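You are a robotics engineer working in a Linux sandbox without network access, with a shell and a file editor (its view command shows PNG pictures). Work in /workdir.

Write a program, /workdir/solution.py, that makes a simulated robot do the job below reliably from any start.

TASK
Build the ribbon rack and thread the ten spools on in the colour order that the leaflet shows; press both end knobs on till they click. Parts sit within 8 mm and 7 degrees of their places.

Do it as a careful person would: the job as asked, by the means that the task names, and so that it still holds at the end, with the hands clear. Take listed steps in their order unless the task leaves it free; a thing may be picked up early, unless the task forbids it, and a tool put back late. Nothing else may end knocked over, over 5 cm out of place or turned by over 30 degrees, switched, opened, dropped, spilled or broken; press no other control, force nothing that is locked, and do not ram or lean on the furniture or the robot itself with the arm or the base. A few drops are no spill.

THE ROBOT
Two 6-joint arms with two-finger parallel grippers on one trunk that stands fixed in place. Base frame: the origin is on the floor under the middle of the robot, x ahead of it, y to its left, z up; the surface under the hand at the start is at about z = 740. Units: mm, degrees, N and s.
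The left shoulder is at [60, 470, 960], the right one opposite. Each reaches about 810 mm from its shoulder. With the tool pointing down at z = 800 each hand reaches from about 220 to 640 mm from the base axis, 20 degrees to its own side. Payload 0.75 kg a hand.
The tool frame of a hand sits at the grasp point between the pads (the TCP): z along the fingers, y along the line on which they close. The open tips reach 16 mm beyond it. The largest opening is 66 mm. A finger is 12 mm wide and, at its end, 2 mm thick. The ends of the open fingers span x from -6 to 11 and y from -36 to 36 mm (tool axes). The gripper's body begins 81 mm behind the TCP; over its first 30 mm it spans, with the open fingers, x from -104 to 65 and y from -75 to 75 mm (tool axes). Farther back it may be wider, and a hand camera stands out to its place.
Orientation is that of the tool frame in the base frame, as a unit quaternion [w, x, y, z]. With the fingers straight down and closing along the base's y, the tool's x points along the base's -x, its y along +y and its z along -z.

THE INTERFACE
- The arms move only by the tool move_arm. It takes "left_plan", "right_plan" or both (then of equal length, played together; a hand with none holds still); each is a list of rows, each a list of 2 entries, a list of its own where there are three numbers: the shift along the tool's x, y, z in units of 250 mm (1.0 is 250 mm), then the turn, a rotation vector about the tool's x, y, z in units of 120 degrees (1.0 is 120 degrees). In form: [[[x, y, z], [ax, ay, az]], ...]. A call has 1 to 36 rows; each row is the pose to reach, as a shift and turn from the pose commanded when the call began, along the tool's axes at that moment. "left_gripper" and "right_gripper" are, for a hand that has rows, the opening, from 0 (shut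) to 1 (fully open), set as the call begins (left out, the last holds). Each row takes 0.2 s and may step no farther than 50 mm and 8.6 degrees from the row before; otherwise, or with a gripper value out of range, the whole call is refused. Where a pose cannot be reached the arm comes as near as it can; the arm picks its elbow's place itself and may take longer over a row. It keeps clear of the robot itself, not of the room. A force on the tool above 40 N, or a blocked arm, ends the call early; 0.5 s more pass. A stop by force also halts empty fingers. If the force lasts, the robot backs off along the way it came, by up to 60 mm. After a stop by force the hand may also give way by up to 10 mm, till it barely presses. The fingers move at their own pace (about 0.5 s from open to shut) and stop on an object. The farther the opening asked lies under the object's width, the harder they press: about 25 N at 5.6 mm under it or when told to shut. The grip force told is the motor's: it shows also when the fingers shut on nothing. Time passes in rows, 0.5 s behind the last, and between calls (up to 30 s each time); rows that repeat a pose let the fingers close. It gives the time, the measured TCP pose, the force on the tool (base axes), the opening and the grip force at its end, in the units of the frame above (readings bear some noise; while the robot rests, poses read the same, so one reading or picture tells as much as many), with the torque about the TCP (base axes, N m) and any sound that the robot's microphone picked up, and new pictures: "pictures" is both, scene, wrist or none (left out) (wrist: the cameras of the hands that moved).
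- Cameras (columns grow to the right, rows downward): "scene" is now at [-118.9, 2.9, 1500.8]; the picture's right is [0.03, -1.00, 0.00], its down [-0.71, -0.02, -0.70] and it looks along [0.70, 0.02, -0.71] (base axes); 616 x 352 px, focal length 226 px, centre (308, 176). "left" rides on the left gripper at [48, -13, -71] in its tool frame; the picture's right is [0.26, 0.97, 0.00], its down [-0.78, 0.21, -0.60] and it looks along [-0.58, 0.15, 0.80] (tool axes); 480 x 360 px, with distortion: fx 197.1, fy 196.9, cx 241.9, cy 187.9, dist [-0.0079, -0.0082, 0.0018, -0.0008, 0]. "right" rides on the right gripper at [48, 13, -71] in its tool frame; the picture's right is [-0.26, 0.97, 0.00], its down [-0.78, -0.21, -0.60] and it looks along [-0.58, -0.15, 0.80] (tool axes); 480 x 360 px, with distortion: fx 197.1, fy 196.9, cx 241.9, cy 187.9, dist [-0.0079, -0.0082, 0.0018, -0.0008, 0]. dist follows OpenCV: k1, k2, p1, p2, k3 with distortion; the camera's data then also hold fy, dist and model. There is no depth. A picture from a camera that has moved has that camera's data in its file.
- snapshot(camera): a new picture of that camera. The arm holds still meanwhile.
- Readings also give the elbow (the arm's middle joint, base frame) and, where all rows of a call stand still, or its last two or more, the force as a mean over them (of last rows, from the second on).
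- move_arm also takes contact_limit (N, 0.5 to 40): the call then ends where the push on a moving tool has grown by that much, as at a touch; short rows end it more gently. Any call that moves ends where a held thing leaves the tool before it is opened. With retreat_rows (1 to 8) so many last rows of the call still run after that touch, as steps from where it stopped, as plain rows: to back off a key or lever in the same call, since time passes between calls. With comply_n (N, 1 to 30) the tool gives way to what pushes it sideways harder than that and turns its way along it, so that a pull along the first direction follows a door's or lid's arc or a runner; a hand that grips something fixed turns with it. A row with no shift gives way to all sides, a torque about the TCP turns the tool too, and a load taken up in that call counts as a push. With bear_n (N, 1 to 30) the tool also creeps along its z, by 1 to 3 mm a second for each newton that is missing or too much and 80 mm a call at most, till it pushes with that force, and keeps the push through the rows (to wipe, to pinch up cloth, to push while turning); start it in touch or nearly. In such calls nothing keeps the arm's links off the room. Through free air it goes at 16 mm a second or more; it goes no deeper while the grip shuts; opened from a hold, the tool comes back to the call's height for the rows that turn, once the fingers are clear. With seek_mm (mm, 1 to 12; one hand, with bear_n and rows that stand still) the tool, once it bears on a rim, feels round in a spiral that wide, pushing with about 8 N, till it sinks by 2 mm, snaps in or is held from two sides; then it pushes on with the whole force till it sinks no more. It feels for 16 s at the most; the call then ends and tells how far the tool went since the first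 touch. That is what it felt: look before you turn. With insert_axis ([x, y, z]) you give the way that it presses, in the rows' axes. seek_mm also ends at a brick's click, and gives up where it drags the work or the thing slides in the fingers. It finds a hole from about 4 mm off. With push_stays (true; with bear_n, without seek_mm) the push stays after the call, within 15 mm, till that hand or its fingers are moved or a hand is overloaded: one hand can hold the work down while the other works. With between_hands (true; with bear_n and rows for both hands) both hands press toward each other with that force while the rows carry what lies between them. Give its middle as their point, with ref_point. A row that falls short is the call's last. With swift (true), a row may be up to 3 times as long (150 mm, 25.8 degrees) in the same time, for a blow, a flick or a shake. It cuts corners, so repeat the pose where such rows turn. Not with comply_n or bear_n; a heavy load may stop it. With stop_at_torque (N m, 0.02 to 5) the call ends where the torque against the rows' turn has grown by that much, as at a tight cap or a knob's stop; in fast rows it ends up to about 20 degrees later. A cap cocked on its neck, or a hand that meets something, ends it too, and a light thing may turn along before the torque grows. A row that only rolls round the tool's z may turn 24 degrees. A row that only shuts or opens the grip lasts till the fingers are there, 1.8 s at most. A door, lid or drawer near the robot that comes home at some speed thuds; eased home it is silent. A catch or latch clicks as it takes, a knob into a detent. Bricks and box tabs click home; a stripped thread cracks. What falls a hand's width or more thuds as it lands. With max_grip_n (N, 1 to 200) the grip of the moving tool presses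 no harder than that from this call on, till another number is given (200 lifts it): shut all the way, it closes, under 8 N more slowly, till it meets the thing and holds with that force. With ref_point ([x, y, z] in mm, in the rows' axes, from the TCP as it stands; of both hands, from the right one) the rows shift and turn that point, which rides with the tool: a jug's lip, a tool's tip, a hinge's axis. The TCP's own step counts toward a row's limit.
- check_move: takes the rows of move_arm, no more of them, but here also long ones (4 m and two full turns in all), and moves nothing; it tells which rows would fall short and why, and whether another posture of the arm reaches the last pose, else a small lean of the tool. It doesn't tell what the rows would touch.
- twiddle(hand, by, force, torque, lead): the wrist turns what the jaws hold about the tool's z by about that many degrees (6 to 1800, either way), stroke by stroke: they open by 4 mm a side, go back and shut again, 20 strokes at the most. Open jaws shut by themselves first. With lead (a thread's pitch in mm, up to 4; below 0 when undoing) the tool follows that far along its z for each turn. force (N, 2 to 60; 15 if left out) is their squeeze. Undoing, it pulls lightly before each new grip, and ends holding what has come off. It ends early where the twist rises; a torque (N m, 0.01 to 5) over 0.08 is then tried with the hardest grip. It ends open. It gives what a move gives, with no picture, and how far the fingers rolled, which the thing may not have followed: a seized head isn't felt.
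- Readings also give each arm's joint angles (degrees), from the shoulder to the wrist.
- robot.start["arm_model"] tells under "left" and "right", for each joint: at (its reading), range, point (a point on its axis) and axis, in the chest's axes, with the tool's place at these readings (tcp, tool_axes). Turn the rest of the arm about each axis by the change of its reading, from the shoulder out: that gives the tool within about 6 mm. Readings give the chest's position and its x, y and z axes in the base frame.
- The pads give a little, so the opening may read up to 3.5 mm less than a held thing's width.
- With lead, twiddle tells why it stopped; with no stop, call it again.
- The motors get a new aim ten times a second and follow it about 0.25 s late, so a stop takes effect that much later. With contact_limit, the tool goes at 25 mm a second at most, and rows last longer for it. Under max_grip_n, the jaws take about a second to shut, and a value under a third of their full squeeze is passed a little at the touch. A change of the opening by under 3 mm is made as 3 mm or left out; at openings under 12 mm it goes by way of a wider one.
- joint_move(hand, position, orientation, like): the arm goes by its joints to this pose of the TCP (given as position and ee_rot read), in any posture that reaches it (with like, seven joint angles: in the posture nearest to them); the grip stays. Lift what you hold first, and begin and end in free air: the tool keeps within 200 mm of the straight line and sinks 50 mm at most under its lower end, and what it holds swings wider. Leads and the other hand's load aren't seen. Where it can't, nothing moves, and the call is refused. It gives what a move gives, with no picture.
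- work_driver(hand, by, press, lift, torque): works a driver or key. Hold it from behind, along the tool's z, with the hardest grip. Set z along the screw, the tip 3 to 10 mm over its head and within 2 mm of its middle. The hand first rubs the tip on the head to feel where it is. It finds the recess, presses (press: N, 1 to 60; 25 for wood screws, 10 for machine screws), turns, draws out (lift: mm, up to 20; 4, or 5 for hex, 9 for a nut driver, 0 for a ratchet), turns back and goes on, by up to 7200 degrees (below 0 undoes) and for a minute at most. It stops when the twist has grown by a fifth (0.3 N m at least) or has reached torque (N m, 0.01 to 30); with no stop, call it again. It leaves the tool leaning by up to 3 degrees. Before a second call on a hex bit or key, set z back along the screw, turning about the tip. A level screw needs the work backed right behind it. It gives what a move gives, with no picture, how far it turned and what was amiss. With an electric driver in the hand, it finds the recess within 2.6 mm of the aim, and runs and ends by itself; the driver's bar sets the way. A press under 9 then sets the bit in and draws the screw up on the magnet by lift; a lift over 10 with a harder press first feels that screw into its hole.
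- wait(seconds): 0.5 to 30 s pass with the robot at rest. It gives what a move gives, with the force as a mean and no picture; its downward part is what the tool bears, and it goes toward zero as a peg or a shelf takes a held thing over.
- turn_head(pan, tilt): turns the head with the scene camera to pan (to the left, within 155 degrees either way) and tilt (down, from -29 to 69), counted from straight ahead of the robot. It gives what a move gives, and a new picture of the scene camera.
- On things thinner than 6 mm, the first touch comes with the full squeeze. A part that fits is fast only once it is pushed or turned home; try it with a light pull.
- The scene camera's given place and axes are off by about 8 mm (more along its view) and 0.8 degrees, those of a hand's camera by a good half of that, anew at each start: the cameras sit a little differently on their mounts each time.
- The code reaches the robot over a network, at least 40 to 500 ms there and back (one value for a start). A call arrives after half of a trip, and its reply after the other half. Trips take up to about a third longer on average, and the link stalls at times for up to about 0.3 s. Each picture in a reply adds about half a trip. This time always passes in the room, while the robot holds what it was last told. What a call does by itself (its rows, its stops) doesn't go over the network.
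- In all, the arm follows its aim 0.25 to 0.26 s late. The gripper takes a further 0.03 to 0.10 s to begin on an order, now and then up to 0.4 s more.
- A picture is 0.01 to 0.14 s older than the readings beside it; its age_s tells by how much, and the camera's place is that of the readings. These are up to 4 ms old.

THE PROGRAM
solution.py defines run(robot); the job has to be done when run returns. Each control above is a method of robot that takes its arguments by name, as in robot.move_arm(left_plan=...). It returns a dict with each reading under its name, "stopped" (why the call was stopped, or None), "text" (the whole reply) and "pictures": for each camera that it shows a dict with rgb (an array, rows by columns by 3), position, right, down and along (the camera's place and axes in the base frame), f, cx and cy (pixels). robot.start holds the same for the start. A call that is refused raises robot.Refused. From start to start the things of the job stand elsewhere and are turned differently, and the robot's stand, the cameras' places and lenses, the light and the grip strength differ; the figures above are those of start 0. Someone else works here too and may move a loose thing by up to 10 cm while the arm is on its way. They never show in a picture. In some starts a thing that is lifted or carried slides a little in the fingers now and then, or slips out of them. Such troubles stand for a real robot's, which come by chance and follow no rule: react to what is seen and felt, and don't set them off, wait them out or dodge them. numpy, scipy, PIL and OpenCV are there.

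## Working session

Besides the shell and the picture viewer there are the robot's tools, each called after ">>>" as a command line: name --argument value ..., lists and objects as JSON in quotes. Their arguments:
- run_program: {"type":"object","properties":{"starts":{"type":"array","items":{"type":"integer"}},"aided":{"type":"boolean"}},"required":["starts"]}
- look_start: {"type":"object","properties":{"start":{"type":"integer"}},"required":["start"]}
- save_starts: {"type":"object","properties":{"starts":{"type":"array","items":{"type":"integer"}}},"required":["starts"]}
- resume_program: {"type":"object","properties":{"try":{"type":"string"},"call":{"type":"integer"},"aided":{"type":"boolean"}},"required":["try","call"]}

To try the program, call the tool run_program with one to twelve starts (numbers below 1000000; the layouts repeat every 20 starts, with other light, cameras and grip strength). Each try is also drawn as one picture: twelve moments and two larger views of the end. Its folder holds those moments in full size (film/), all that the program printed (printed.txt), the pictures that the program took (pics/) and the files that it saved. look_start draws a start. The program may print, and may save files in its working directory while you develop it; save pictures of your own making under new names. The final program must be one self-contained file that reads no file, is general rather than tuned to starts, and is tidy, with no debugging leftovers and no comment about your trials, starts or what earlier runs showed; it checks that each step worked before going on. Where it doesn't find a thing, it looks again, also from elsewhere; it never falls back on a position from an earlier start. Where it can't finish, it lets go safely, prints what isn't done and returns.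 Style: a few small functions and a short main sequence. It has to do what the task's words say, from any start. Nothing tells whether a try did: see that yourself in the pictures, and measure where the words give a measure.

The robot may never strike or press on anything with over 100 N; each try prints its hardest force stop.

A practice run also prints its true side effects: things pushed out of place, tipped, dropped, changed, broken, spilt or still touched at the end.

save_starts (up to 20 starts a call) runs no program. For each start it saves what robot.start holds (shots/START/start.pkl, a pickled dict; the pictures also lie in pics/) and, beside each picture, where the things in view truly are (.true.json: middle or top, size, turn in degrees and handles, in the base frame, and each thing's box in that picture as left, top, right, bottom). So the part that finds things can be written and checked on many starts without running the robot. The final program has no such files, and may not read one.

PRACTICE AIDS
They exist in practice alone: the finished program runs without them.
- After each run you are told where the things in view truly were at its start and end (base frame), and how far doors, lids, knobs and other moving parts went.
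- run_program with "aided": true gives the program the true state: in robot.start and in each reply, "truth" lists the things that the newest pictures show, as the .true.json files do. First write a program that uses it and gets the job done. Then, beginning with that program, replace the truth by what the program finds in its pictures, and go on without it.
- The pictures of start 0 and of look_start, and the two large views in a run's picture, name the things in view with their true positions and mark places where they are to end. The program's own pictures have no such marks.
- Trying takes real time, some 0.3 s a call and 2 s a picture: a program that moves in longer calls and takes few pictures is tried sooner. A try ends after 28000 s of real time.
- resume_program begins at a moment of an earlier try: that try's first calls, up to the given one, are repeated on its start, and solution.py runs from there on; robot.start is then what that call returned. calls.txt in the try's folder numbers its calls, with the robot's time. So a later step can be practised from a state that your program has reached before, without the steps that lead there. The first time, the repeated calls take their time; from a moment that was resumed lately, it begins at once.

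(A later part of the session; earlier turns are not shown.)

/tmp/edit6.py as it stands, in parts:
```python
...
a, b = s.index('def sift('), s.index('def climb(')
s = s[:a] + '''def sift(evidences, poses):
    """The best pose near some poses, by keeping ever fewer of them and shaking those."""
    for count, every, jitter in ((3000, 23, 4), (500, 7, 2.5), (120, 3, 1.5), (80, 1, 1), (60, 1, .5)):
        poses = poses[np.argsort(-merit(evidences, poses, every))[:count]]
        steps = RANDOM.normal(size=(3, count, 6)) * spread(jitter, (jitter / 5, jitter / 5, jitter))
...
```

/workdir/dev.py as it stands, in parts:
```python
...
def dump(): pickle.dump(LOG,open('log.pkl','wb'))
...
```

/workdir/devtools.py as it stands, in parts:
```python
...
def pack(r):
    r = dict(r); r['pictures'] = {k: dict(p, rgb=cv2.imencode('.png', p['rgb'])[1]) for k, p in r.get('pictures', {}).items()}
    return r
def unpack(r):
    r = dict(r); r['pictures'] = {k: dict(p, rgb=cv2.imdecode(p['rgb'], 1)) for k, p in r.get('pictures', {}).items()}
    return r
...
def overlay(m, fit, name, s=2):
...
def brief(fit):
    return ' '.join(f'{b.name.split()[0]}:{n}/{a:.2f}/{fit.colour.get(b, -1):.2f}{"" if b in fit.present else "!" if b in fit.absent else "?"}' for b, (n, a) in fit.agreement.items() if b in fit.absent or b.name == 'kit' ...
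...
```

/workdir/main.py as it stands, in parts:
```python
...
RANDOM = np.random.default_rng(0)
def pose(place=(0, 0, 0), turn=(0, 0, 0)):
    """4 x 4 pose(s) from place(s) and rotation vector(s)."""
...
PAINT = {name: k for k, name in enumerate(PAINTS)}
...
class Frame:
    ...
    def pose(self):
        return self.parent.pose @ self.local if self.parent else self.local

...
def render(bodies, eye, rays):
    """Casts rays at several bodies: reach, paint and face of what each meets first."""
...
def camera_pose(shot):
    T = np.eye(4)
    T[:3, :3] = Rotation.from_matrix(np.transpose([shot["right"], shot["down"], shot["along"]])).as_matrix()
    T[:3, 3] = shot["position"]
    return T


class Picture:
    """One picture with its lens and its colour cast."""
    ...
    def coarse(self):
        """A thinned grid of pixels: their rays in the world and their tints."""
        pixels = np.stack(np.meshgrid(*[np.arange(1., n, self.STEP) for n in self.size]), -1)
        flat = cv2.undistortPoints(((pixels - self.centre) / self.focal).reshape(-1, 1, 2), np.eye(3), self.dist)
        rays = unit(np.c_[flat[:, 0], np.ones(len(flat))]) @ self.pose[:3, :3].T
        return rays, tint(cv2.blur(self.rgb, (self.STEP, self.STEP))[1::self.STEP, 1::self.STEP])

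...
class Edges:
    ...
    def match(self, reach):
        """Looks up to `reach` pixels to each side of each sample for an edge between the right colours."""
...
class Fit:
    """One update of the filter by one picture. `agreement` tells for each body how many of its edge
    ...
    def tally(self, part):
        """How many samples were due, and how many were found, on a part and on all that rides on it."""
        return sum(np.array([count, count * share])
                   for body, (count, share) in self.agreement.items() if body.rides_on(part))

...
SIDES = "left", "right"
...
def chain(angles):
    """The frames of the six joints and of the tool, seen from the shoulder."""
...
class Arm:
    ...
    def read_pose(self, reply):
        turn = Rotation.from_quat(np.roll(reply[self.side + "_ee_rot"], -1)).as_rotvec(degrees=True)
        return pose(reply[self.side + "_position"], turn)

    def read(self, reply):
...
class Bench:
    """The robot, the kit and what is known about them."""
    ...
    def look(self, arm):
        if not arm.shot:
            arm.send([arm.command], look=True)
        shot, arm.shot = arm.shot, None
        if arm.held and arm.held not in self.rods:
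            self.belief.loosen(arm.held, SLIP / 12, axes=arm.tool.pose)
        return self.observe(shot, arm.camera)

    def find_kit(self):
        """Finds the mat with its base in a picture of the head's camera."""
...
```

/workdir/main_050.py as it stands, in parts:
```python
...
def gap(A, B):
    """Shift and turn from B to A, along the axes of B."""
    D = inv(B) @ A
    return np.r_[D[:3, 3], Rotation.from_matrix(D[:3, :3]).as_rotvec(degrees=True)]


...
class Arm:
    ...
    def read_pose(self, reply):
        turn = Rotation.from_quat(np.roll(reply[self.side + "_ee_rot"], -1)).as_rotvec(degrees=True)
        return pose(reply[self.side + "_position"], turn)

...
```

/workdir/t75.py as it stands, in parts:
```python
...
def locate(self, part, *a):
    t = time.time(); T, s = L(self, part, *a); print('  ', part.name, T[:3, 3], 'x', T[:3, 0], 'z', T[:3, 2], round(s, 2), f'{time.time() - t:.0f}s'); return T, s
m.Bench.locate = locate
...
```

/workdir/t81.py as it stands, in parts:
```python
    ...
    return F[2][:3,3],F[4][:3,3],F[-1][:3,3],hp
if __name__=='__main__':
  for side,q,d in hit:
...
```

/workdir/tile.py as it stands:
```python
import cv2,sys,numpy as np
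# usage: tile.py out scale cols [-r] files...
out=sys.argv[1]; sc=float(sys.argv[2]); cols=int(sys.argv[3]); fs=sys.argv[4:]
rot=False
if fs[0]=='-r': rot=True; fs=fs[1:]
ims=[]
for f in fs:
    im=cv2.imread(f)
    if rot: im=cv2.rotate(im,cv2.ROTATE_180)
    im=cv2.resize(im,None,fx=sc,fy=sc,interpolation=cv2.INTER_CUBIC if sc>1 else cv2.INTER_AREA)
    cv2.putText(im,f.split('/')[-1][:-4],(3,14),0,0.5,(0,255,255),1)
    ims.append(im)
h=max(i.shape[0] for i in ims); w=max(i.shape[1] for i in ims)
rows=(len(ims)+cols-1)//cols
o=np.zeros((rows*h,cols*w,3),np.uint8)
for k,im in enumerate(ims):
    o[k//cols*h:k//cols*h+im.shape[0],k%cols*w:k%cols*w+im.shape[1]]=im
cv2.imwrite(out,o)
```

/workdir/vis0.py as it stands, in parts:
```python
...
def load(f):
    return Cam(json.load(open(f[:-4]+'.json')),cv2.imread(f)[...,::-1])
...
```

```bash
cd /workdir; for d in runs/050_*; do echo $d; grep -n -i "squeeze\|FAIL\|trouble\|missed" $d/log.txt | cut -c1-150 | head -20; done; head -70 view/pp5016/log.txt | cut -c1-250
```

```text
runs/050_start4000
950:  [490-492] squeeze True
1043:  [540-543] squeeze True
runs/050_start4001
945:  [485-488] squeeze True
1034:  [535-537] squeeze True
runs/050_start4002
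1007:  [503-506] squeeze True
1116:  [567-568] squeeze True
runs/050_start4003
107:!! [56] FAILURE in fit_upright: the upright jams in the slot @ ['fit_upright', 'withdraw']
1025:  [546-550] squeeze True
1129:  [612-616] squeeze True
runs/050_start4005
935:  [474-475] squeeze True
1026:  [524-526] squeeze True
runs/050_start4007
958:  [493-495] squeeze True
1058:  [547-549] squeeze True
runs/050_start4012
978:  [510-511] squeeze True
1088:  [570-573] squeeze True
runs/050_start4015
970:  [489-493] squeeze True
1061:  [543-545] squeeze True
runs/050_start4017
1047:  [540-541] squeeze True
1142:  [593-596] squeeze True
runs/050_start4019
966:  [500-502] squeeze True
1063:  [556-559] squeeze True
## checkpoint step000 call 0
##### survey time 0
   [0] l n17 miss [ 0.4 -0.6  0. ] q [  0. -15. 105.  -0.  85.   0.] F [-0.1  0.4  0.1] open 66.0
   [0] r n23 miss [-0.3 -0.1 -0. ] q [ -0. -15. 105.  -0.  85.  -0.] F [-0.5 -0.1  0.1] open 66.0
[7] head camera 3.2s kit:1272/0.82/0.61 blue:16/0.69/0.25!
PIC 8 right off 4 mm 1 deg
   [8] r n33 miss [-1.7 -2.6 -2.6] q [ 84.  16. 107. -43.  52. 124.] F [-0.5 -0.1  0.1] open 66.0
[8] right camera 3.2s kit:756/0.71/0.70
PIC 10 right off 6 mm 1 deg
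   [10] r n11 miss [-1.7 -2.9 -4.4] q [ 54.  16.  89.  -9.  58. 119.] F [-0.5 -0.1  0.1] open 66.0
[10] right camera 2.7s kit:519/0.88/0.70
PIC 12 right off 3 mm 0 deg
   [12] r n11 miss [ 0.8 -3.1 -0.9] q [ 31.  29.  71.  29.  75. 142.] F [-0.5 -0.1  0.1] open 66.0
[12] right camera 0.5s kit:776/0.82/0.78
   [12] r n28 miss [-0.  0. -0.] q [  0. -15. 105.   0.  85.   0.] F [-0.5 -0.1  0.1] open 66.0
PIC 16 left off 2 mm 0 deg
   [16] l n23 miss [ 0.6  0.3 -2. ] q [-44.  32.  59.  -7.  96. -45.] F [-0.1  0.4  0.1] open 66.0
[16] left camera 3.3s kit:632/0.89/0.77
PIC 18 left off 2 mm 1 deg
   [18] l n16 miss [ 0.5  1.6 -0.4] q [ -2.  23.  82. -34.  91. -93.] F [-0.1  0.4  0.1] open 66.0
[18] left camera 0.2s kit:457/0.48/0.52 far:36/0.25/0.29! near:34/0.26/0.43!
PIC 20 left off 18 mm 63 deg
   [20] l n14 miss [16.   6.8  2.8] q [ 12.   7. 116. -62.  58. -72.] F [-0.1  0.4  0.1] open 66.0
[20] left camera 1.0s kit:729/0.46/0.48 base:420/0.26/0.30! blue:34/0.18/0.21! purple:25/0.48/0.21! grey:44/0.30/0.52! black:43/0.28/0.32! orange:44/0.20/0.18! green:21/0.24/0.18!
PIC 21 left off 3 mm 1 deg
   [21] l n26 miss [-0.7  3.4  0.3] q [ -42.   36.   60.   15.   96. -123.] F [-0.1  0.4  0.1] open 66.0
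[21] left camera 0.3s kit:437/0.58/0.48
== find upright
  [21-21] locate (array([ 11.39, 102.86,  -8.03,   1.2 ,  -1.55,  -3.35]), np.float64(0.77))
PIC 23 left off 2 mm 0 deg
   [23] l n21 miss [-1.9  1.6  0.5] q [-13.  41.  67. -26.  89. -14.] F [-0.1  0.4  0.1] open 66.0
[23] left camera 0.8s kit:189/0.41/0.72 upright:136/0.96/0.79
  [21-23] find [  5.48 105.23  -3.9    0.48  -0.72   0.13]
== find tie bar
  [23-23] locate (array([100.66, 206.21,   9.88,   0.42,  -1.19,  24.3 ]), np.float64(0.68))
PIC 25 left off 171 mm 60 deg
   [25] l n19 miss [  55.4 -152.1   41.9] q [-26.  49.  44.  -1.  78.  -6.] F [-0.1  0.4  0.1] open 66.0
[25] left camera 0.6s kit:148/0.47/0.81 upright:34/0.29/0.58! tie:79/1.00/0.85
PIC 27 left off 206 mm 43 deg
   [27] l n14 miss [ -10.3 -214.    -5.4] q [ -43.   53.   50.   34.   68. -111.] F [-0.1  0.4  0.1] open 66.0
[27] left camera 0.2s kit:73/0.51/0.77 tie:47/0.85/0.80
PIC 28 left off 92 mm 29 deg
   [28] l n26 miss [ -6.8 -88.1  32.9] q [   4.   29.   93.  -71.   48. -116.] F [-0.1  0.4  0.1] open 66.0
[28] left camera 1.2s kit:438/0.39/0.63? base:139/0.23/0.40! upright:179/0.13/0.63! tie:63/0.33/0.25! pink:36/0.19/0.13! yellow:20/0.65/0.20!
  [28-28] locate (array([  99.19,  205.76,   12.84,    2.18,    1.03, -155.85]), np.float64(0.69))
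PIC 30 left off 184 mm 23 deg
   [30] l n8 miss [  45.  -178.5   44.9] q [ -24.   41.   62.   -7.   51. -127.] F [-0.1  0.4  0.1] open 66.0
[30] left camera 0.3s kit:149/0.67/0.87 tie:121/0.88/0.84
  [23-30] find [  96.88  205.2    13.86    0.79    1.21 -155.91]
## checkpoint step030 call 30
##### fit_upright time 0
== pick upright
  choose 0.1s left tool z [ 0.    0.01 -1.  ] x [-1.    0.01 -0.  ] at [-0.  0. 74.]
PIC 32 left off 6 mm 1 deg
   [32] l n16 miss [-1.4 -5.   3. ] q [-27.  28.  81.  -1.  71. -28.] F [-0.1  0.4  0.1] open 66.0
[32] left camera 0.2s kit:190/0.34/0.64? upright:85/0.42/0.89 tie:46/0.26/0.82!
  [32-32] confirm ('upright', True, array([  5.27, 103.97,  -4.9 ,   0.44,  -0.22,   0.18]))
PIC 33 left off 6 mm 1 deg
   [33] l n4 miss [-1.3 -4.4  3.7] q [-28.  33.  83.  -0.  65. -29.] F [-0.1  0.4  0.1] open 58.0
[33] left camera 0.2s kit:125/0.38/0.59? upright:75/0.35/0.92?
   [33] l n3 miss [ 0. -0. -0.] q [-27.  34.  85.  -2.  62. -28.] F [-0.1  0.4  0.1] open 58.0
   [33] l n1 miss [-0.1 -0.2 -0. ] q [-27.  35.  85.  -2.  61. -28.] F [-0.1  0.4  0.1] open 58.0
  [32-33] shut_on ('left', 'upright', np.int64(41), array([ 0.  ,  0.01, -1.  ]))
PIC 38 left off 4 mm 2 deg
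   [38] l n5 miss [-2.2 -1.4 -2.7] q [-27.  32.  82.  -1.  69. -30.] F [-0.1  0.4  0.1] open 41
[38] left camera 0.2s kit:0/0.00/-1.00? upright:56/0.88/0.94
    held [ 0.6 -0.9 71.7] [-0.17 57.3  -0.46] base [-2.1  8.5  0.3] upr [-0.9  0.3]
PIC 41 left off 5 mm 179 deg
   [41] l n6 miss [ 1.8 -4.6 -3. ] q [-36.  40.  66.  -2.  75. 142.] F [-0.1  0.4  0.1] open 41
[41] left camera 0.6s kit:193/0.63/0.82 base:44/0.00/0.56! upright:53/0.98/0.91
```

```bash
cd /workdir; python - <<'E'
import re,glob,numpy as np
A=[]
for f in sorted(glob.glob('runs/050_*/log.txt')+glob.glob('runs/048_*/log.txt')):
    for l in open(f):
        r=re.match(r'\[(\d+)\] (\w+) camera ([\d.]+)s kit:(\d+)/([\d.]+)/',l)
        if r:
            n,s=int(r[4]),float(r[5]); A.append((int(r[1]),n,s))
            if n>=150 and s<.62: print(f[5:18],l.strip()[:170])
A=np.array(A)
for lo,hi in ((0,14),(14,30),(30,999)):
    for nlo in (100,300):
        k=(A[:,0]>lo)&(A[:,0]<=hi)&(A[:,1]>=nlo); print(lo,hi,nlo,k.sum(),np.percentile(A[k,2],[0,2,10,50,90]))
E
```

```text
048_start3018 [12] left camera 0.3s kit:361/0.60/0.61
050_start4000 [11] left camera 0.2s kit:432/0.58/0.73
050_start4001 [6] right camera 35.3s kit:696/0.31/0.03! base:439/0.16/0.09! far:67/0.06/0.02! grey:22/0.00/0.00! black:68/0.31/0.05! near:39/0.00/0.02! yellow:28/0.32/0.21!
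050_start4002 [12] left camera 1.2s kit:435/0.61/0.63 near:36/0.31/0.19!
050_start4003 [11] left camera 0.3s kit:472/0.56/0.72
050_start4007 [12] left camera 0.4s kit:441/0.58/0.37
050_start4012 [11] left camera 0.8s kit:469/0.61/0.67
050_start4015 [12] left camera 0.7s kit:441/0.59/0.48
050_start4017 [7] right camera 13.2s kit:626/0.53/0.70 blue:63/0.11/0.22! purple:67/0.13/0.18! pink:35/0.26/0.20! grey:17/0.18/0.41! black:25/0.28/0.29! red:51/0.31/0.21! orange:18/0.5
050_start4017 [12] left camera 0.9s kit:384/0.54/0.62
050_start4017 [26] right camera 1.0s kit:190/0.54/0.68 upright:209/0.75/0.68
050_start4017 [72] left camera 0.5s kit:177/0.60/0.85 far:63/0.71/0.81
050_start4017 [226] right camera 0.4s kit:185/0.56/0.87 orange:109/0.83/0.57
0 14 100 126 [0.31  0.55  0.645 0.795 0.88 ]
0 14 300 116 [0.31  0.546 0.635 0.79  0.88 ]
14 30 100 124 [0.54   0.6592 0.749  0.845  0.91  ]
14 30 300 35 [0.67   0.6972 0.734  0.82   0.942 ]
30 999 100 2082 [0.52 0.69 0.75 0.85 0.93]
30 999 300 1135 [0.64 0.7  0.76 0.85 0.93]
```

```bash
cd /workdir; for s in 4001 4017; do grep -n "camera" runs/050_start$s/log.txt | head -16 | cut -c1-330; echo; done; ls runs/050_start4001 | head -30; ls runs/050_start4001/ov | head; python tile.py view/a.png 0.8 2 runs/050_start4001/ov/006.jpg runs/050_start4001/ov/007.jpg runs/050_start4017/ov/007.jpg runs/050_start4017/ov/012.jpg
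```

```text
5:[5] head camera 11.4s kit:1208/0.82/0.64
7:[6] right camera 35.3s kit:696/0.31/0.03! base:439/0.16/0.09! far:67/0.06/0.02! grey:22/0.00/0.00! black:68/0.31/0.05! near:39/0.00/0.02! yellow:28/0.32/0.21!
9:[7] right camera 6.1s kit:508/0.87/0.80
11:[8] right camera 0.4s kit:813/0.75/0.77
14:[10] left camera 5.1s kit:652/0.88/0.80
16:[11] left camera 0.5s kit:505/0.87/0.74
18:[12] left camera 1.1s kit:536/0.78/0.66
20:[13] left camera 1.0s kit:431/0.78/0.74
24:[14] left camera 0.9s kit:238/0.85/0.86 upright:180/0.99/0.94
29:[15] left camera 1.2s kit:269/0.86/0.87 tie:138/0.90/0.88
31:[16] left camera 0.3s kit:308/0.93/0.87 tie:105/0.82/0.89
33:[18] left camera 0.6s kit:297/0.86/0.86 tie:152/0.78/0.86 red:23/0.52/0.23! yellow:25/0.96/0.22!
36:[19] left camera 0.6s kit:291/0.85/0.86 tie:96/0.99/0.94
43:[20] left camera 0.7s kit:507/0.78/0.81 upright:77/0.99/0.95 purple:51/0.53/0.24! orange:53/0.77/0.23! yellow:29/0.48/0.21! green:36/0.47/0.17!
46:[21] left camera 0.8s kit:367/0.73/0.81 upright:66/0.95/0.96 purple:44/0.68/0.15! green:41/0.68/0.15!
51:[25] left camera 0.6s kit:168/0.92/0.84 upright:47/1.00/0.96 purple:34/0.76/0.20! green:38/0.61/0.20!

5:[5] head camera 9.3s kit:1267/0.79/0.57
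7:[6] right camera 15.3s kit:1036/0.63/0.64
9:[7] right camera 13.2s kit:626/0.53/0.70 blue:63/0.11/0.22! purple:67/0.13/0.18! pink:35/0.26/0.20! grey:17/0.18/0.41! black:25/0.28/0.29! red:51/0.31/0.21! orange:18/0.50/0.20! yellow:68/0.16/0.30! teal:85/0.15/0.27!
11:[8] right camera 1.0s kit:680/0.66/0.66
14:[10] left camera 2.5s kit:511/0.69/0.72
16:[11] left camera 0.7s kit:590/0.85/0.64
18:[12] left camera 0.9s kit:384/0.54/0.62
20:[13] left camera 0.4s kit:511/0.87/0.60
24:[14] left camera 0.8s kit:514/0.78/0.74 upright:85/1.00/0.88
29:[15] left camera 0.9s kit:320/0.83/0.85 tie:75/0.88/0.82
31:[16] left camera 1.1s kit:180/0.81/0.87 tie:70/0.96/0.86
33:[17] left camera 2.9s kit:305/0.91/0.86 tie:148/0.91/0.80
36:[18] left camera 1.1s kit:403/0.71/0.85 tie:136/0.83/0.82
43:[19] left camera 0.4s kit:189/0.90/0.76 upright:109/0.87/0.78
46:[20] left camera 0.6s kit:52/0.88/0.69 upright:91/0.90/0.64
51:[24] left camera 0.5s kit:50/1.00/0.57 upright:59/0.17/0.68!

calls.txt
ck
ck_step000.pkl
ck_step019.pkl
ck_step042.pkl
ck_step091.pkl
ck_step141.pkl
ck_step167.pkl
ck_step192.pkl
ck_step217.pkl
ck_step243.pkl
ck_step268.pkl
ck_step293.pkl
ck_step318.pkl
ck_step342.pkl
ck_step366.pkl
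ck_step393.pkl
ck_step455.pkl
ck_step499.pkl
ck_step544.pkl
film
film.png
log.txt
ov
pics
printed.txt
replies.pkl
solution.py
005.jpg
006.jpg
007.jpg
008.jpg
010.jpg
011.jpg
012.jpg
013.jpg
014.jpg
015.jpg
```

View /workdir/view/a.png

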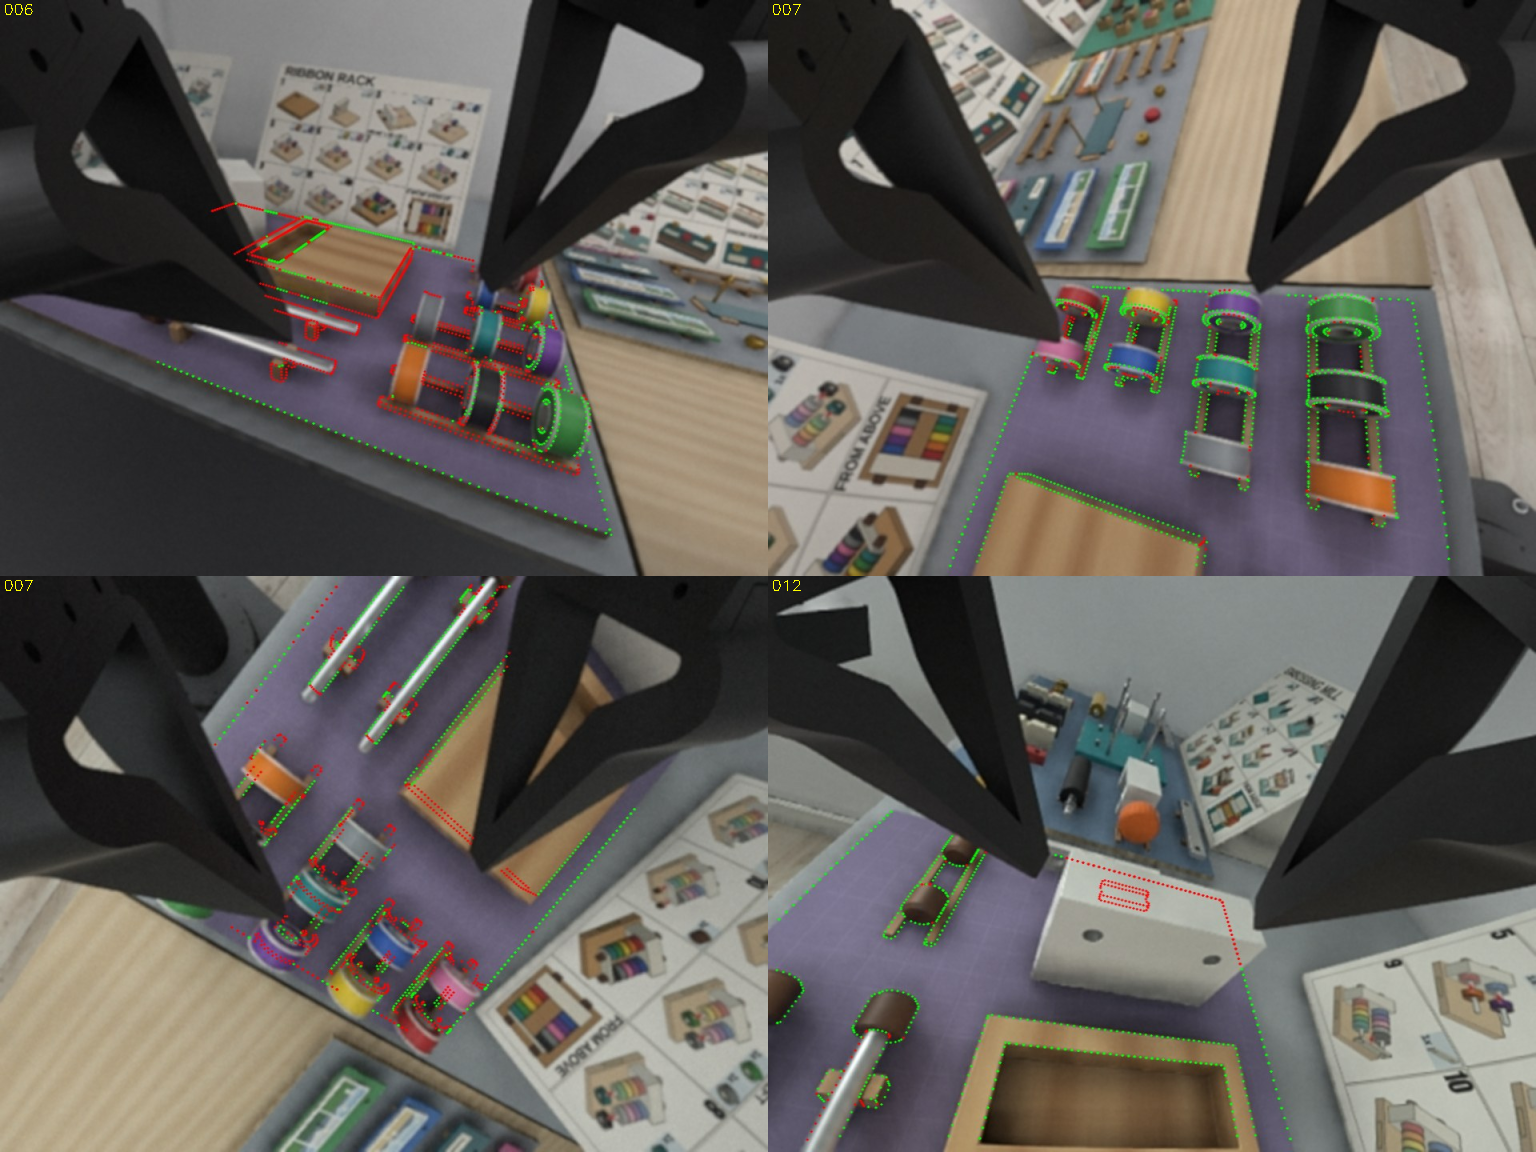

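```bash
cd /workdir; nproc; free -m; df -h . | tail -1; ls shots; for d in runs/04[5-9]_* runs/03[5-9]_* runs/05*; do echo -n "$d "; ls $d | grep -c replies.pkl; done | tr '\n' ';'; ls runs/051_start5006/pics | head -14; cat runs/051_start5006/pics/008_right.json
```

```text
2
               total        used        free      shared  buff/cache   available
Mem:            3984         356        3514          13         355        3628
Swap:              0           0           0
/dev/vda        252G  5.2G   76G   7% /
0
1
10
11
12
13
14
15
16
17
18
19
2
25
3
4
5
5004
5005
5006
5008
5010
5011
5014
5016
6
7
700009
8
9
runs/045_start1017 1;runs/046_start1017 1;runs/047_start2005 1;runs/047_start2006 1;runs/047_start2009 1;runs/047_start2014 1;runs/048_start3001 1;runs/048_start3005 1;runs/048_start3006 1;runs/048_start3018 1;runs/049_start3006 1;runs/035_start0 0;runs/035_start15 0;runs/035_start17 0;runs/035_start19 0;runs/035_start5 0;runs/035_start9 0;runs/036_start1005 0;runs/036_start1009 0;runs/036_start1015 0;runs/036_start1017 0;runs/037_start1005 0;runs/037_start1009 0;runs/037_start1015 0;runs/037_start1017 0;runs/038_start1017 1;runs/039_start1017 1;runs/050_start4000 1;runs/050_start4001 1;runs/050_start4002 1;runs/050_start4003 1;runs/050_start4005 1;runs/050_start4007 1;runs/050_start4012 1;runs/050_start4015 1;runs/050_start4017 1;runs/050_start4019 1;runs/051_start5004 0;runs/051_start5006 0;runs/051_start5008 0;runs/051_start5009 0;runs/051_start5010 0;runs/051_start5011 0;runs/051_start5013 0;runs/051_start5014 0;runs/051_start5016 0;runs/051_start5018 0;runs/053_start5011 1;000_left.json
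000_left.png
000_right.json
000_right.png
000_scene.json
000_scene.png
006_scene.json
006_scene.png
007_right.json
007_right.png
009_right.json
009_right.png
011_right.json
011_right.pngcat: runs/051_start5006/pics/008_right.json: No such file or directory
```

>>> save_starts --starts '[5006,5009,5013,5018]'

```text
shots/5006: start.pkl, pics/000_scene.true.json, pics/000_right.true.json, pics/000_left.true.json
shots/5009: start.pkl, pics/000_scene.true.json, pics/000_right.true.json, pics/000_left.true.json
shots/5013: start.pkl, pics/000_scene.true.json, pics/000_right.true.json, pics/000_left.true.json
shots/5018: start.pkl, pics/000_scene.true.json, pics/000_right.true.json, pics/000_left.true.json
```

```bash
cd /workdir; cat > sv_make.py <<'E'
"""Collects the survey pictures of runs into surveys/NAME.pkl"""
from devtools import *
import json
os.makedirs('surveys', exist_ok=True)
for folder in sorted(glob.glob('/workdir/runs/04[78]_*') + glob.glob('/workdir/runs/05[0-9]_*')):
    name = os.path.basename(folder); n = name.split('start')[-1]
    if os.path.exists(f'surveys/{name}.pkl') or name.startswith('053'): continue
    if os.path.exists(folder + '/replies.pkl'):
        f = open(folder + '/replies.pkl', 'rb'); start = unpack(pickle.load(f)[2]); shots = []
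        while len(shots) < 8:
            try: shots += list(unpack(pickle.load(f)[2])['pictures'].items())
            except EOFError: break
    else:
        start = pickle.load(open(f'/workdir/shots/{n}/start.pkl', 'rb')); shots = []
        for f in [f for f in sorted(glob.glob(folder + '/pics/*.png')) if not os.path.basename(f).startswith('000')][:8]:
            d = json.load(open(f[:-4] + '.json')); d['rgb'] = cv2.imread(f)[..., ::-1].copy(); shots.append((f[:-4].split('_')[-1], d))
    print(name, [s for s, _ in shots]); pickle.dump((start, shots), open(f'surveys/{name}.pkl', 'wb'))
E
python sv_make.py
cat > sv.py <<'E'
"""sv.py MODULE SEEDS [names]: replays surveys and prints the kit's share in each picture."""
import os; os.environ['OPENBLAS_NUM_THREADS'] = '1'
from devtools import *
import importlib, types, multiprocessing
from scipy.spatial.transform import Rotation
cv2.setNumThreads(1)
m = importlib.import_module(sys.argv[1]) if __name__ == '__main__' else None
def play(job, m=None, draw=False):
    m = m or globals()['m']
    name, seed = job; start, shots = pickle.load(open(f'/workdir/surveys/{name}.pkl', 'rb')); t = time.time()
    m.RANDOM.bit_generator.state = np.random.default_rng(seed).bit_generator.state
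    bench = m.Bench(types.SimpleNamespace(start=start, turn_head=lambda **k: {'pictures': {'scene': shots[0][1]}}))
    mounts = {a.side: a.camera.local for a in bench.arms}
    def put(arm, T, shot=None):
        arm.read(dict(start, **{arm.side + '_position': T[:3, 3], arm.side + '_ee_rot': np.roll(Rotation.from_matrix(T[:3, :3]).as_quat(), 1)}, pictures={arm.side: shot}))
    park = lambda arm: put(arm, arm.origin @ m.chain(m.PARKED)[-1])
    for arm in bench.arms: park(arm)
    fits = [bench.find_kit()]; out = []; poses = []
    for k, (side, shot) in enumerate(shots[1:]):
        arm = bench.arms[m.SIDES.index(side)]; park(arm.other)
        put(arm, m.camera_pose(shot) @ np.linalg.inv(mounts[side]), shot)
        doubt = m.Fit(bench.belief, m.Picture(shot, arm.camera)).doubt(bench.kit)
        fit = bench.look(arm); due, found = fit.tally(bench.kit)
        out.append(f'{side[0]}{doubt:4.1f}:{found / due:.2f}'); poses.append((np.linalg.inv(bench.kit.pose) @ arm.camera.pose, found / due))
        if draw: overlay(m, fit, f'/workdir/view/sv{k}.jpg')
    print(name[4:], seed, ' '.join(out), f'{time.time() - t:.0f}s', flush=True)
    return name, seed, poses
if __name__ == '__main__':
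    names = [os.path.basename(f)[:-4] for f in sorted(glob.glob('surveys/*.pkl')) if len(sys.argv) < 4 or any(k in f for k in sys.argv[3:])]
    jobs = [(n, s) for n in names for s in range(int(sys.argv[2]))]
    with multiprocessing.Pool(2) as pool: pickle.dump(pool.map(play, jobs, 1), open(f'view/sv_{sys.argv[1]}.pkl', 'wb'))
E
time python sv.py main_050 1
```

```text
047_start2005 ['scene', 'right', 'right', 'right', 'left', 'left', 'left', 'left']
047_start2006 ['scene', 'right', 'right', 'right', 'left', 'left', 'left', 'left']
047_start2009 ['scene', 'right', 'right', 'right', 'left', 'left', 'left', 'left']
047_start2014 ['scene', 'right', 'right', 'right', 'left', 'left', 'left', 'left']
048_start3001 ['scene', 'right', 'right', 'right', 'left', 'left', 'left', 'left']
048_start3005 ['scene', 'right', 'right', 'right', 'left', 'left', 'left', 'left']
048_start3006 ['scene', 'right', 'right', 'right', 'left', 'left', 'left', 'left']
048_start3018 ['scene', 'right', 'right', 'right', 'left', 'left', 'left', 'left']
050_start4000 ['scene', 'right', 'right', 'right', 'left', 'left', 'left', 'left']
050_start4001 ['scene', 'right', 'right', 'right', 'left', 'left', 'left', 'left']
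050_start4002 ['scene', 'right', 'right', 'right', 'left', 'left', 'left', 'left']
050_start4003 ['scene', 'right', 'right', 'right', 'left', 'left', 'left', 'left']
050_start4005 ['scene', 'right', 'right', 'right', 'left', 'left', 'left', 'left']
050_start4007 ['scene', 'right', 'right', 'right', 'left', 'left', 'left', 'left']
050_start4012 ['scene', 'right', 'right', 'right', 'left', 'left', 'left', 'left']
050_start4015 ['scene', 'right', 'right', 'right', 'left', 'left', 'left', 'left']
050_start4017 ['scene', 'right', 'right', 'right', 'left', 'left', 'left', 'left']
050_start4019 ['scene', 'right', 'right', 'right', 'left', 'left', 'left', 'left']
051_start5004 ['scene', 'right', 'right', 'right', 'left', 'left', 'left', 'left']
051_start5006 ['scene', 'right', 'right', 'right', 'left', 'left', 'left', 'left']
051_start5008 ['scene', 'right', 'right', 'right', 'left', 'left', 'left', 'left']
051_start5009 ['scene', 'right', 'right', 'right', 'left', 'left', 'left', 'left']
051_start5010 ['scene', 'right', 'right', 'right', 'left', 'left', 'left', 'left']
051_start5011 ['scene', 'right', 'right', 'right', 'left', 'left', 'left', 'left']
051_start5013 ['scene', 'right', 'right', 'right', 'left', 'left', 'left', 'left']
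051_start5014 ['scene', 'right', 'right', 'right', 'left', 'left', 'left', 'left']
051_start5016 ['scene', 'right', 'right', 'right', 'left', 'left', 'left', 'left']
051_start5018 ['scene', 'right', 'right', 'right', 'left', 'left', 'left', 'left']
start2005 0 r20.4:0.78 r 3.3:0.84 r 2.4:0.85 l21.4:0.86 l 4.3:0.71 l 2.7:0.78 l 2.3:0.76 19s
start2006 0 r21.1:0.77 r 4.6:0.78 r 2.4:0.80 l21.4:0.88 l 4.1:0.82 l 2.2:0.85 l 2.5:0.69 23s
start2009 0 r21.2:0.71 r 5.5:0.80 r 2.3:0.82 l21.3:0.84 l 3.3:0.74 l 2.4:0.81 l 3.0:0.64 15s
start2014 0 r20.2:0.84 r 5.0:0.85 r 2.6:0.84 l21.5:0.75 l 3.0:0.73 l 2.4:0.67 l 3.4:0.59 19s
start3001 0 r19.6:0.86 r 4.6:0.81 r 2.9:0.87 l21.2:0.84 l 3.2:0.79 l 2.3:0.69 l 1.9:0.85 15s
start3005 0 r20.4:0.75 r 3.2:0.80 r 2.4:0.82 l21.4:0.83 l 4.3:0.69 l 2.2:0.79 l 2.4:0.65 15s
start3006 0 r20.6:0.80 r 5.9:0.81 r 2.5:0.80 l21.5:0.82 l 4.2:0.72 l 2.2:0.83 l 2.4:0.66 19s
start3018 0 r19.5:0.82 r 7.0:0.82 r 2.5:0.81 l21.6:0.82 l 4.0:0.78 l 2.9:0.79 l 1.9:0.67 15s
start4000 0 r20.5:0.79 r 3.3:0.85 r 2.4:0.81 l21.9:0.87 l 3.1:0.70 l 2.6:0.68 l 2.7:0.78 12s
start4002 0 r20.4:0.83 r 3.6:0.83 r 2.7:0.86 l21.1:0.80 l 4.6:0.77 l 2.3:0.76 l 2.2:0.79 17s
start4001 0 r19.6:0.25 r 7.6:0.83 r 3.3:0.79 l21.8:0.85 l 3.4:0.86 l 2.6:0.71 l 2.2:0.84 35s
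start4003 0 r19.9:0.81 r 4.5:0.81 r 2.9:0.87 l21.9:0.87 l 2.9:0.71 l 2.5:0.70 l 2.3:0.80 22s
start4005 0 r20.5:0.82 r 3.8:0.82 r 2.5:0.82 l21.4:0.85 l 4.3:0.70 l 2.2:0.78 l 2.2:0.58 19s
start4007 0 r21.0:0.76 r 5.7:0.82 r 2.9:0.81 l21.2:0.84 l 4.3:0.85 l 2.4:0.76 l 2.3:0.61 17s
start4012 0 r20.0:0.81 r 3.8:0.80 r 2.5:0.86 l22.2:0.83 l 2.9:0.75 l 2.3:0.73 l 2.6:0.70 15s
start4015 0 r20.4:0.85 r 3.5:0.84 r 2.3:0.88 l21.1:0.83 l 4.0:0.76 l 2.9:0.77 l 2.2:0.64 16s
start4017 0 r20.3:0.72 r 4.1:0.44 r 2.3:0.75 l21.6:0.78 l 3.2:0.74 l 2.5:0.72 l 1.5:0.87 21s
start4019 0 r20.1:0.79 r 5.7:0.84 r 2.8:0.86 l22.0:0.82 l 3.3:0.76 l 2.5:0.60 l 2.2:0.79 20s
start5004 0 r20.6:0.77 r 3.7:0.77 r 3.2:0.84 l21.4:0.83 l 3.9:0.77 l 1.9:0.87 l 2.6:0.59 16s
start5006 0 r21.2:0.80 r 3.6:0.85 r 2.3:0.86 l21.5:0.88 l 4.1:0.84 l 2.2:0.82 l 2.4:0.69 17s
start5008 0 r19.8:0.78 r 4.7:0.83 r 3.0:0.82 l21.9:0.87 l 3.0:0.69 l 2.6:0.66 l 2.8:0.79 17s
start5009 0 r19.9:0.82 r 5.8:0.86 r 1.8:0.88 l21.2:0.83 l 3.4:0.77 l 2.3:0.80 l 3.3:0.68 19s
start5010 0 r19.8:0.86 r 4.5:0.84 r 2.6:0.84 l21.9:0.87 l 3.4:0.69 l 2.6:0.90 l 2.1:0.86 18s
start5011 0 r20.5:0.84 r 3.7:0.83 r 2.0:0.82 l21.3:0.86 l 3.8:0.70 l 3.0:0.81 l 2.1:0.67 14s
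start5013 0 r19.7:0.78 r 5.6:0.80 r 2.5:0.79 l21.7:0.83 l 3.8:0.84 l 2.3:0.78 l 2.5:0.69 16s
start5014 0 r20.9:0.78 r 4.2:0.81 r 4.0:0.81 l21.5:0.86 l 3.0:0.80 l 2.4:0.72 l 3.4:0.63 18s
start5016 0 r20.2:0.78 r 4.5:0.84 r 2.2:0.83 l21.7:0.85 l 3.9:0.50 l 1.9:0.37 l 2.6:0.73 17s
start5018 0 r20.5:0.79 r 4.6:0.80 r 2.5:0.82 l21.9:0.85 l 3.4:0.69 l 2.6:0.94 l 2.1:0.74 14s
real	4m14.822s
user	8m12.545s
sys	0m2.220s
```

```bash
cd /workdir; python - <<'E'
from devtools import *
import main_050 as m
sys.modules['main']=m
R=[]
for d in sorted(glob.glob('runs/050_*')+glob.glob('runs/048_*')):
    f=sorted(glob.glob(d+'/ck_step*.pkl'))[-1]
    try: b=pickle.load(open(f,'rb'))[1]
    except Exception as e: print(e); continue
    st=unpack(pickle.load(open(d+'/replies.pkl','rb'))[2])
    for a in b.arms:
        mount=np.linalg.inv(a.read_pose(st))@m.camera_pose(st['pictures'][a.side])
        v=np.r_[a.joints.zeros,m.gap(a.shoulder.local,a.origin),m.gap(a.camera.local,mount)]; R.append(v)
        print(d[-4:],a.side[0],v[:6].round(1),v[6:12].round(1),v[12:].round(1))
R=np.array(R); print(np.sqrt((R**2).mean(0)))
E
```

```text
3001 l [ 1.7  0.2  0.2 -4.3 -0.3  3.1] [ 3.7  2.6  1.4 -0.1 -0.2  0.2] [-3.4  3.1 -0.2 -0.5  0.   0.3]
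3001 r [ 0.2 -0.1  0.3  1.3 -4.7  2.5] [-2.5 -2.9  0.5 -0.   0.1  0. ] [ 0.8  2.2 -1.5 -0.5 -0.2 -0.1]
3005 l [-0.4 -0.5  0.5  1.  -1.4  1. ] [-3.  -2.8  1.6  0.1  0.3 -0. ] [ 2.1 -1.7 -4.9 -0.3  0.6  0. ]
3005 r [ 0.5  0.2  0.1 -2.4  0.7  0.9] [-0.2  1.2 -2.  -0.1 -0.2  0. ] [ 0.4  0.6 10.3  0.3  0.1  0.1]
3006 l [ 0.5  0.2  0.2 -2.5 -0.4 -2.1] [ 1.9  3.5  1.5 -0.1 -0.2  0. ] [ 0.9 -4.7 -6.1  0.3  0.3  0.2]
3006 r [ 0.5  0.3  0.4 -1.9  0.4  0.1] [ 3.2  0.6  1.3 -0.1 -0.2  0. ] [ 2.7 -1.  -3.6  0.1  0.3  0.1]
3018 l [ 0.4 -0.2  0.1 -0.7  0.2 -0.1] [ 3.5 -0.2  0.   0.1  0.1  0. ] [-0.7  0.8  1.2 -0.2  0.1  0.1]
3018 r [ 0.3  0.1  0.1 -0.3 -1.4 -1.5] [ 2.4 -0.5  0.3 -0.  -0.1  0. ] [ 0.3 -1.9 -5.   0.1 -0.2 -0.2]
4000 l [-1.  -0.2  0.3  1.5 -2.1 -4. ] [-0.3 -5.   1.   0.1  0.2 -0.1] [-1.8 -0.3 -0.9  0.1  0.2  0.2]
4000 r [-0.5  0.1  0.  -0.5  1.4 -3.2] [-0.2 -3.   1.4 -0.1 -0.1 -0. ] [-2.7 -4.  -2.8  0.1 -0.1  0. ]
4001 l [ 1.8  0.1  0.2 -4.3 -0.2  3.1] [-0.   3.   1.  -0.  -0.2  0.2] [ 0.9  0.9  4.5 -0.3 -0.1 -0.1]
4001 r [ 0.2 -0.1  0.1  1.3 -4.6  2.3] [-5.  -2.4  0.6 -0.   0.2  0. ] [ 3.3 -3.8 -6.9  0.4  0.3 -0. ]
4002 l [-1.3  0.3 -0.6  2.3 -1.   1.4] [-1.2 -2.9  0.2  0.1 -0.  -0.1] [-0.5 -1.5 -5.8 -0.3  0.1  0.1]
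4002 r [-0.4 -0.   0.1 -0.5  1.  -2.6] [-1.2 -1.7  0.8 -0.1  0.  -0. ] [-3.8 -1.7 -2.5  0.1 -0.1  0. ]
4003 l [-0.8 -0.1 -0.2  1.7 -2.  -1.2] [-1.  -0.6  0.   0.1  0.2 -0.1] [-0.9  0.7  1.6 -0.2 -0.2 -0.1]
4003 r [-0.3 -0.1  0.2  0.2 -1.1 -1.7] [ 0.1 -0.4  0.5 -0.  -0.  -0. ] [-0.6  2.6  0.3 -0.2 -0.1 -0.1]
4005 l [-0.4 -0.4  0.4  1.  -1.4  0.7] [-1.6  0.5  1.7  0.1  0.3 -0. ] [-1.3 -0.8 -6.9 -0.   0.   0.1]
4005 r [ 0.6  0.3 -0.  -2.5  0.6  1. ] [ 1.9  3.2 -0.1 -0.2 -0.2  0.1] [ 2.9  3.3  4.1 -0.3  0.  -0.1]
4007 l [-0.6 -0.4 -0.2  2.8 -2.  -0.2] [-0.1 -4.3 -1.9  0.2  0.1 -0.1] [ 2.6 -1.   3.2  0.2 -0.2 -0.3]
4007 r [ 0.3 -0.7  0.3 -1.  -3.5  1.1] [-0.4 -0.7 -0.8 -0.1  0.4  0. ] [-0.3 -0.7  4.  -0.  -0.1 -0. ]
4012 l [-0.6  0.1  0.2  1.3 -2.2 -2. ] [-1.  -2.1  0.9  0.1 -0.1 -0.1] [-1.3  7.1 -4.9  0.1  0.   0. ]
4012 r [-0.3  0.4 -0.3 -0.   0.7 -3. ] [ 1.3 -0.3  0.1  0.  -0.2 -0. ] [-0.   2.9  5.  -0.   0.2  0.1]
4015 l [-0.6 -0.1  0.1  1.3 -1.7  2.2] [-2.   1.7 -0.3  0.1 -0.1 -0.1] [ 2.1 -1.2 -3.4 -0.1  0.3  0.1]
4015 r [-0.4 -0.3 -0.   0.5  1.3 -3. ] [ 5.   1.   0.6  0.1  0.4 -0. ] [-2.6 -0.9 -2.5 -0.1  0.1  0.2]
4017 l [-0.2 -0.3 -0.   1.6 -0.5  1. ] [ 2.8  2.3 -0.9  0.1  0.2 -0. ] [-1.5 -3.4  2.1 -0.1  0.5  0.3]
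4017 r [-0.7  0.3 -0.4  3.2 -0.8  1.9] [ 4.7 -0.7  2.2  0.2  0.  -0.1] [ 0.  -3.6 -7.2  0.1 -0.2 -0. ]
4019 l [ 0.5 -0.3  0.1 -1.1  1.1  3.6] [ 2.6  2.1 -0.4  0.1  0.2  0. ] [1.9 1.6 2.8 0.1 0.2 0.1]
4019 r [ 0.6  0.   0.4 -1.1 -1.1  3.7] [ 1.3  1.1  1.4 -0.1 -0.1  0.1] [-4.5  2.5 -6.4  0.  -0.   0.3]
[0.71 0.28 0.26 1.92 1.83 2.23 2.45 2.29 1.12 0.1  0.2  0.06 2.07 2.64 4.59 0.23 0.22 0.15]
```

```bash
cd /workdir; cat > t83.py <<'E'
import sv, main_050 as m
from devtools import *
bal=m.Picture.balance
def b(self,bodies):
    c=self.cast; bal(self,bodies); print('  cast',c,'->',self.cast, self.camera.name)
m.Picture.balance=b
run=m.Fit.run
def r(self,*a):
    x=run(self,*a); print(brief(self)[:100], self.tally(a[0])); return x
m.Fit.run=r
sv.play(('050_start4001',0),m,True)
E
python t83.py | head -40
```

```text
  cast [-0.08  0.05  4.74] -> [-0.07  0.02  4.6 ] head camera
  cast [-0.07  0.02  4.6 ] -> [-0.07  0.02  4.6 ] head camera
kit:1213/0.82/0.64 [2288. 1888.]
  cast [-0.07  0.02  4.6 ] -> [-0.07  0.02  4.6 ] head camera
  cast [-0.07  0.02  4.6 ] -> [-0.07  0.02  4.6 ] head camera
kit:1213/0.81/0.64 [2290. 1883.]
  cast [-0.07  0.02  4.6 ] -> [-0.07  0.02  4.6 ] head camera
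  cast [-0.07  0.02  4.6 ] -> [-0.07  0.02  4.6 ] head camera
kit:1208/0.82/0.64 [2278. 1889.]
  cast [-0.07  0.02  4.6 ] -> [-0.07  0.02  4.6 ] head camera
  cast [-0.07  0.02  4.6 ] -> [-0.07  0.02  4.6 ] head camera
kit:1213/0.81/0.64 [2289. 1884.]
  cast [0.01 0.01 4.55] -> [-0.04 -0.2   4.47] right camera
  cast [-0.04 -0.2   4.47] -> [-0.08 -0.19  4.31] right camera
kit:607/0.13/0.37! base:456/0.04/0.07! far:157/0.00/0.00! blue:18/0.00/0.01! black:27/0.00/0.01! nea [1401.   98.]
  cast [-0.08 -0.19  4.31] -> [-0.1  -0.19  3.89] right camera
  cast [-0.1  -0.19  3.89] -> [-0.08 -0.19  4.31] right camera
kit:692/0.12/0.03! base:446/0.22/0.09! far:75/0.01/0.02! grey:25/0.00/0.00! black:70/0.43/0.05! near [1553.  344.]
  cast [-0.08 -0.19  4.31] -> [-0.1  -0.19  3.9 ] right camera
  cast [-0.1  -0.19  3.9 ] -> [-0.08 -0.19  4.31] right camera
kit:689/0.27/0.04! base:437/0.17/0.09! far:66/0.00/0.02! grey:26/0.00/0.01! black:72/0.31/0.05! near [1567.  392.]
  cast [-0.08 -0.19  4.31] -> [-0.1  -0.19  3.89] right camera
  cast [-0.1  -0.19  3.89] -> [-0.08 -0.19  4.31] right camera
kit:547/0.15/0.11! base:375/0.06/0.00! far:42/0.07/0.03! blue:17/0.00/0.03! grey:20/0.00/0.04! black [1244.  111.]
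  cast [-0.08 -0.19  4.31] -> [-0.1  -0.19  4.05] right camera
  cast [-0.1  -0.19  4.05] -> [-0.08 -0.19  4.31] right camera
kit:537/0.15/0.14! base:324/0.04/0.04! far:30/0.00/0.03! blue:27/0.00/0.01! purple:45/0.00/0.03! gre [1255.  104.]
  cast [ 0.05 -0.02  4.58] -> [ 0.  -0.   4.6] right camera
  cast [ 0.  -0.   4.6] -> [ 0.   -0.    4.59] right camera
kit:508/0.87/0.80 [1206.  998.]
  cast [ 0.   -0.    4.59] -> [ 0.   -0.01  4.6 ] right camera
  cast [ 0.   -0.01  4.6 ] -> [ 0.   -0.    4.59] right camera
kit:508/0.87/0.80 [1206.  998.]
  cast [ 0.   -0.    4.59] -> [ 0.   -0.01  4.6 ] right camera
  cast [ 0.   -0.01  4.6 ] -> [ 0.   -0.    4.59] right camera
kit:508/0.87/0.80 [1206.  999.]
  cast [ 0.   -0.    4.59] -> [ 0.  -0.   4.6] right camera
  cast [ 0.  -0.   4.6] -> [ 0.   -0.    4.59] right camera
kit:508/0.87/0.80 [1206.  999.]
  cast [ 0.   -0.    4.59] -> [ 0.   -0.01  4.61] right camera
```

```bash
cd /workdir; cat > t83.py <<'E'
import sv, main_050 as m
from devtools import *
bal=m.Picture.balance; ims=[]
class Stop(Exception): pass
def b(self,bodies):
    bal(self,bodies)
    if 'right' in self.camera.name:
        rays,t=self.coarse(); paint=m.render(bodies,self.pose[:3,3],rays)[1].reshape(t.shape[:2])
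        mask=cv2.resize((paint==m.PAINT['mat']).astype(np.uint8),(480,360),interpolation=cv2.INTER_NEAREST)>0
        im=self.rgb.astype(np.uint8)[...,::-1].copy(); im[mask]=im[mask]//2+np.array([0,100,0],np.uint8); ims.append(im[::-1,::-1])
        if len(ims)==6: raise Stop
m.Picture.balance=b
try: sv.play(('050_start4001',0),m,True)
except Stop: cv2.imwrite('view/a.png',np.vstack([np.hstack(ims[:3]),np.hstack(ims[3:])]))
E
python t83.py | head -40
```

```text
(no output)
```

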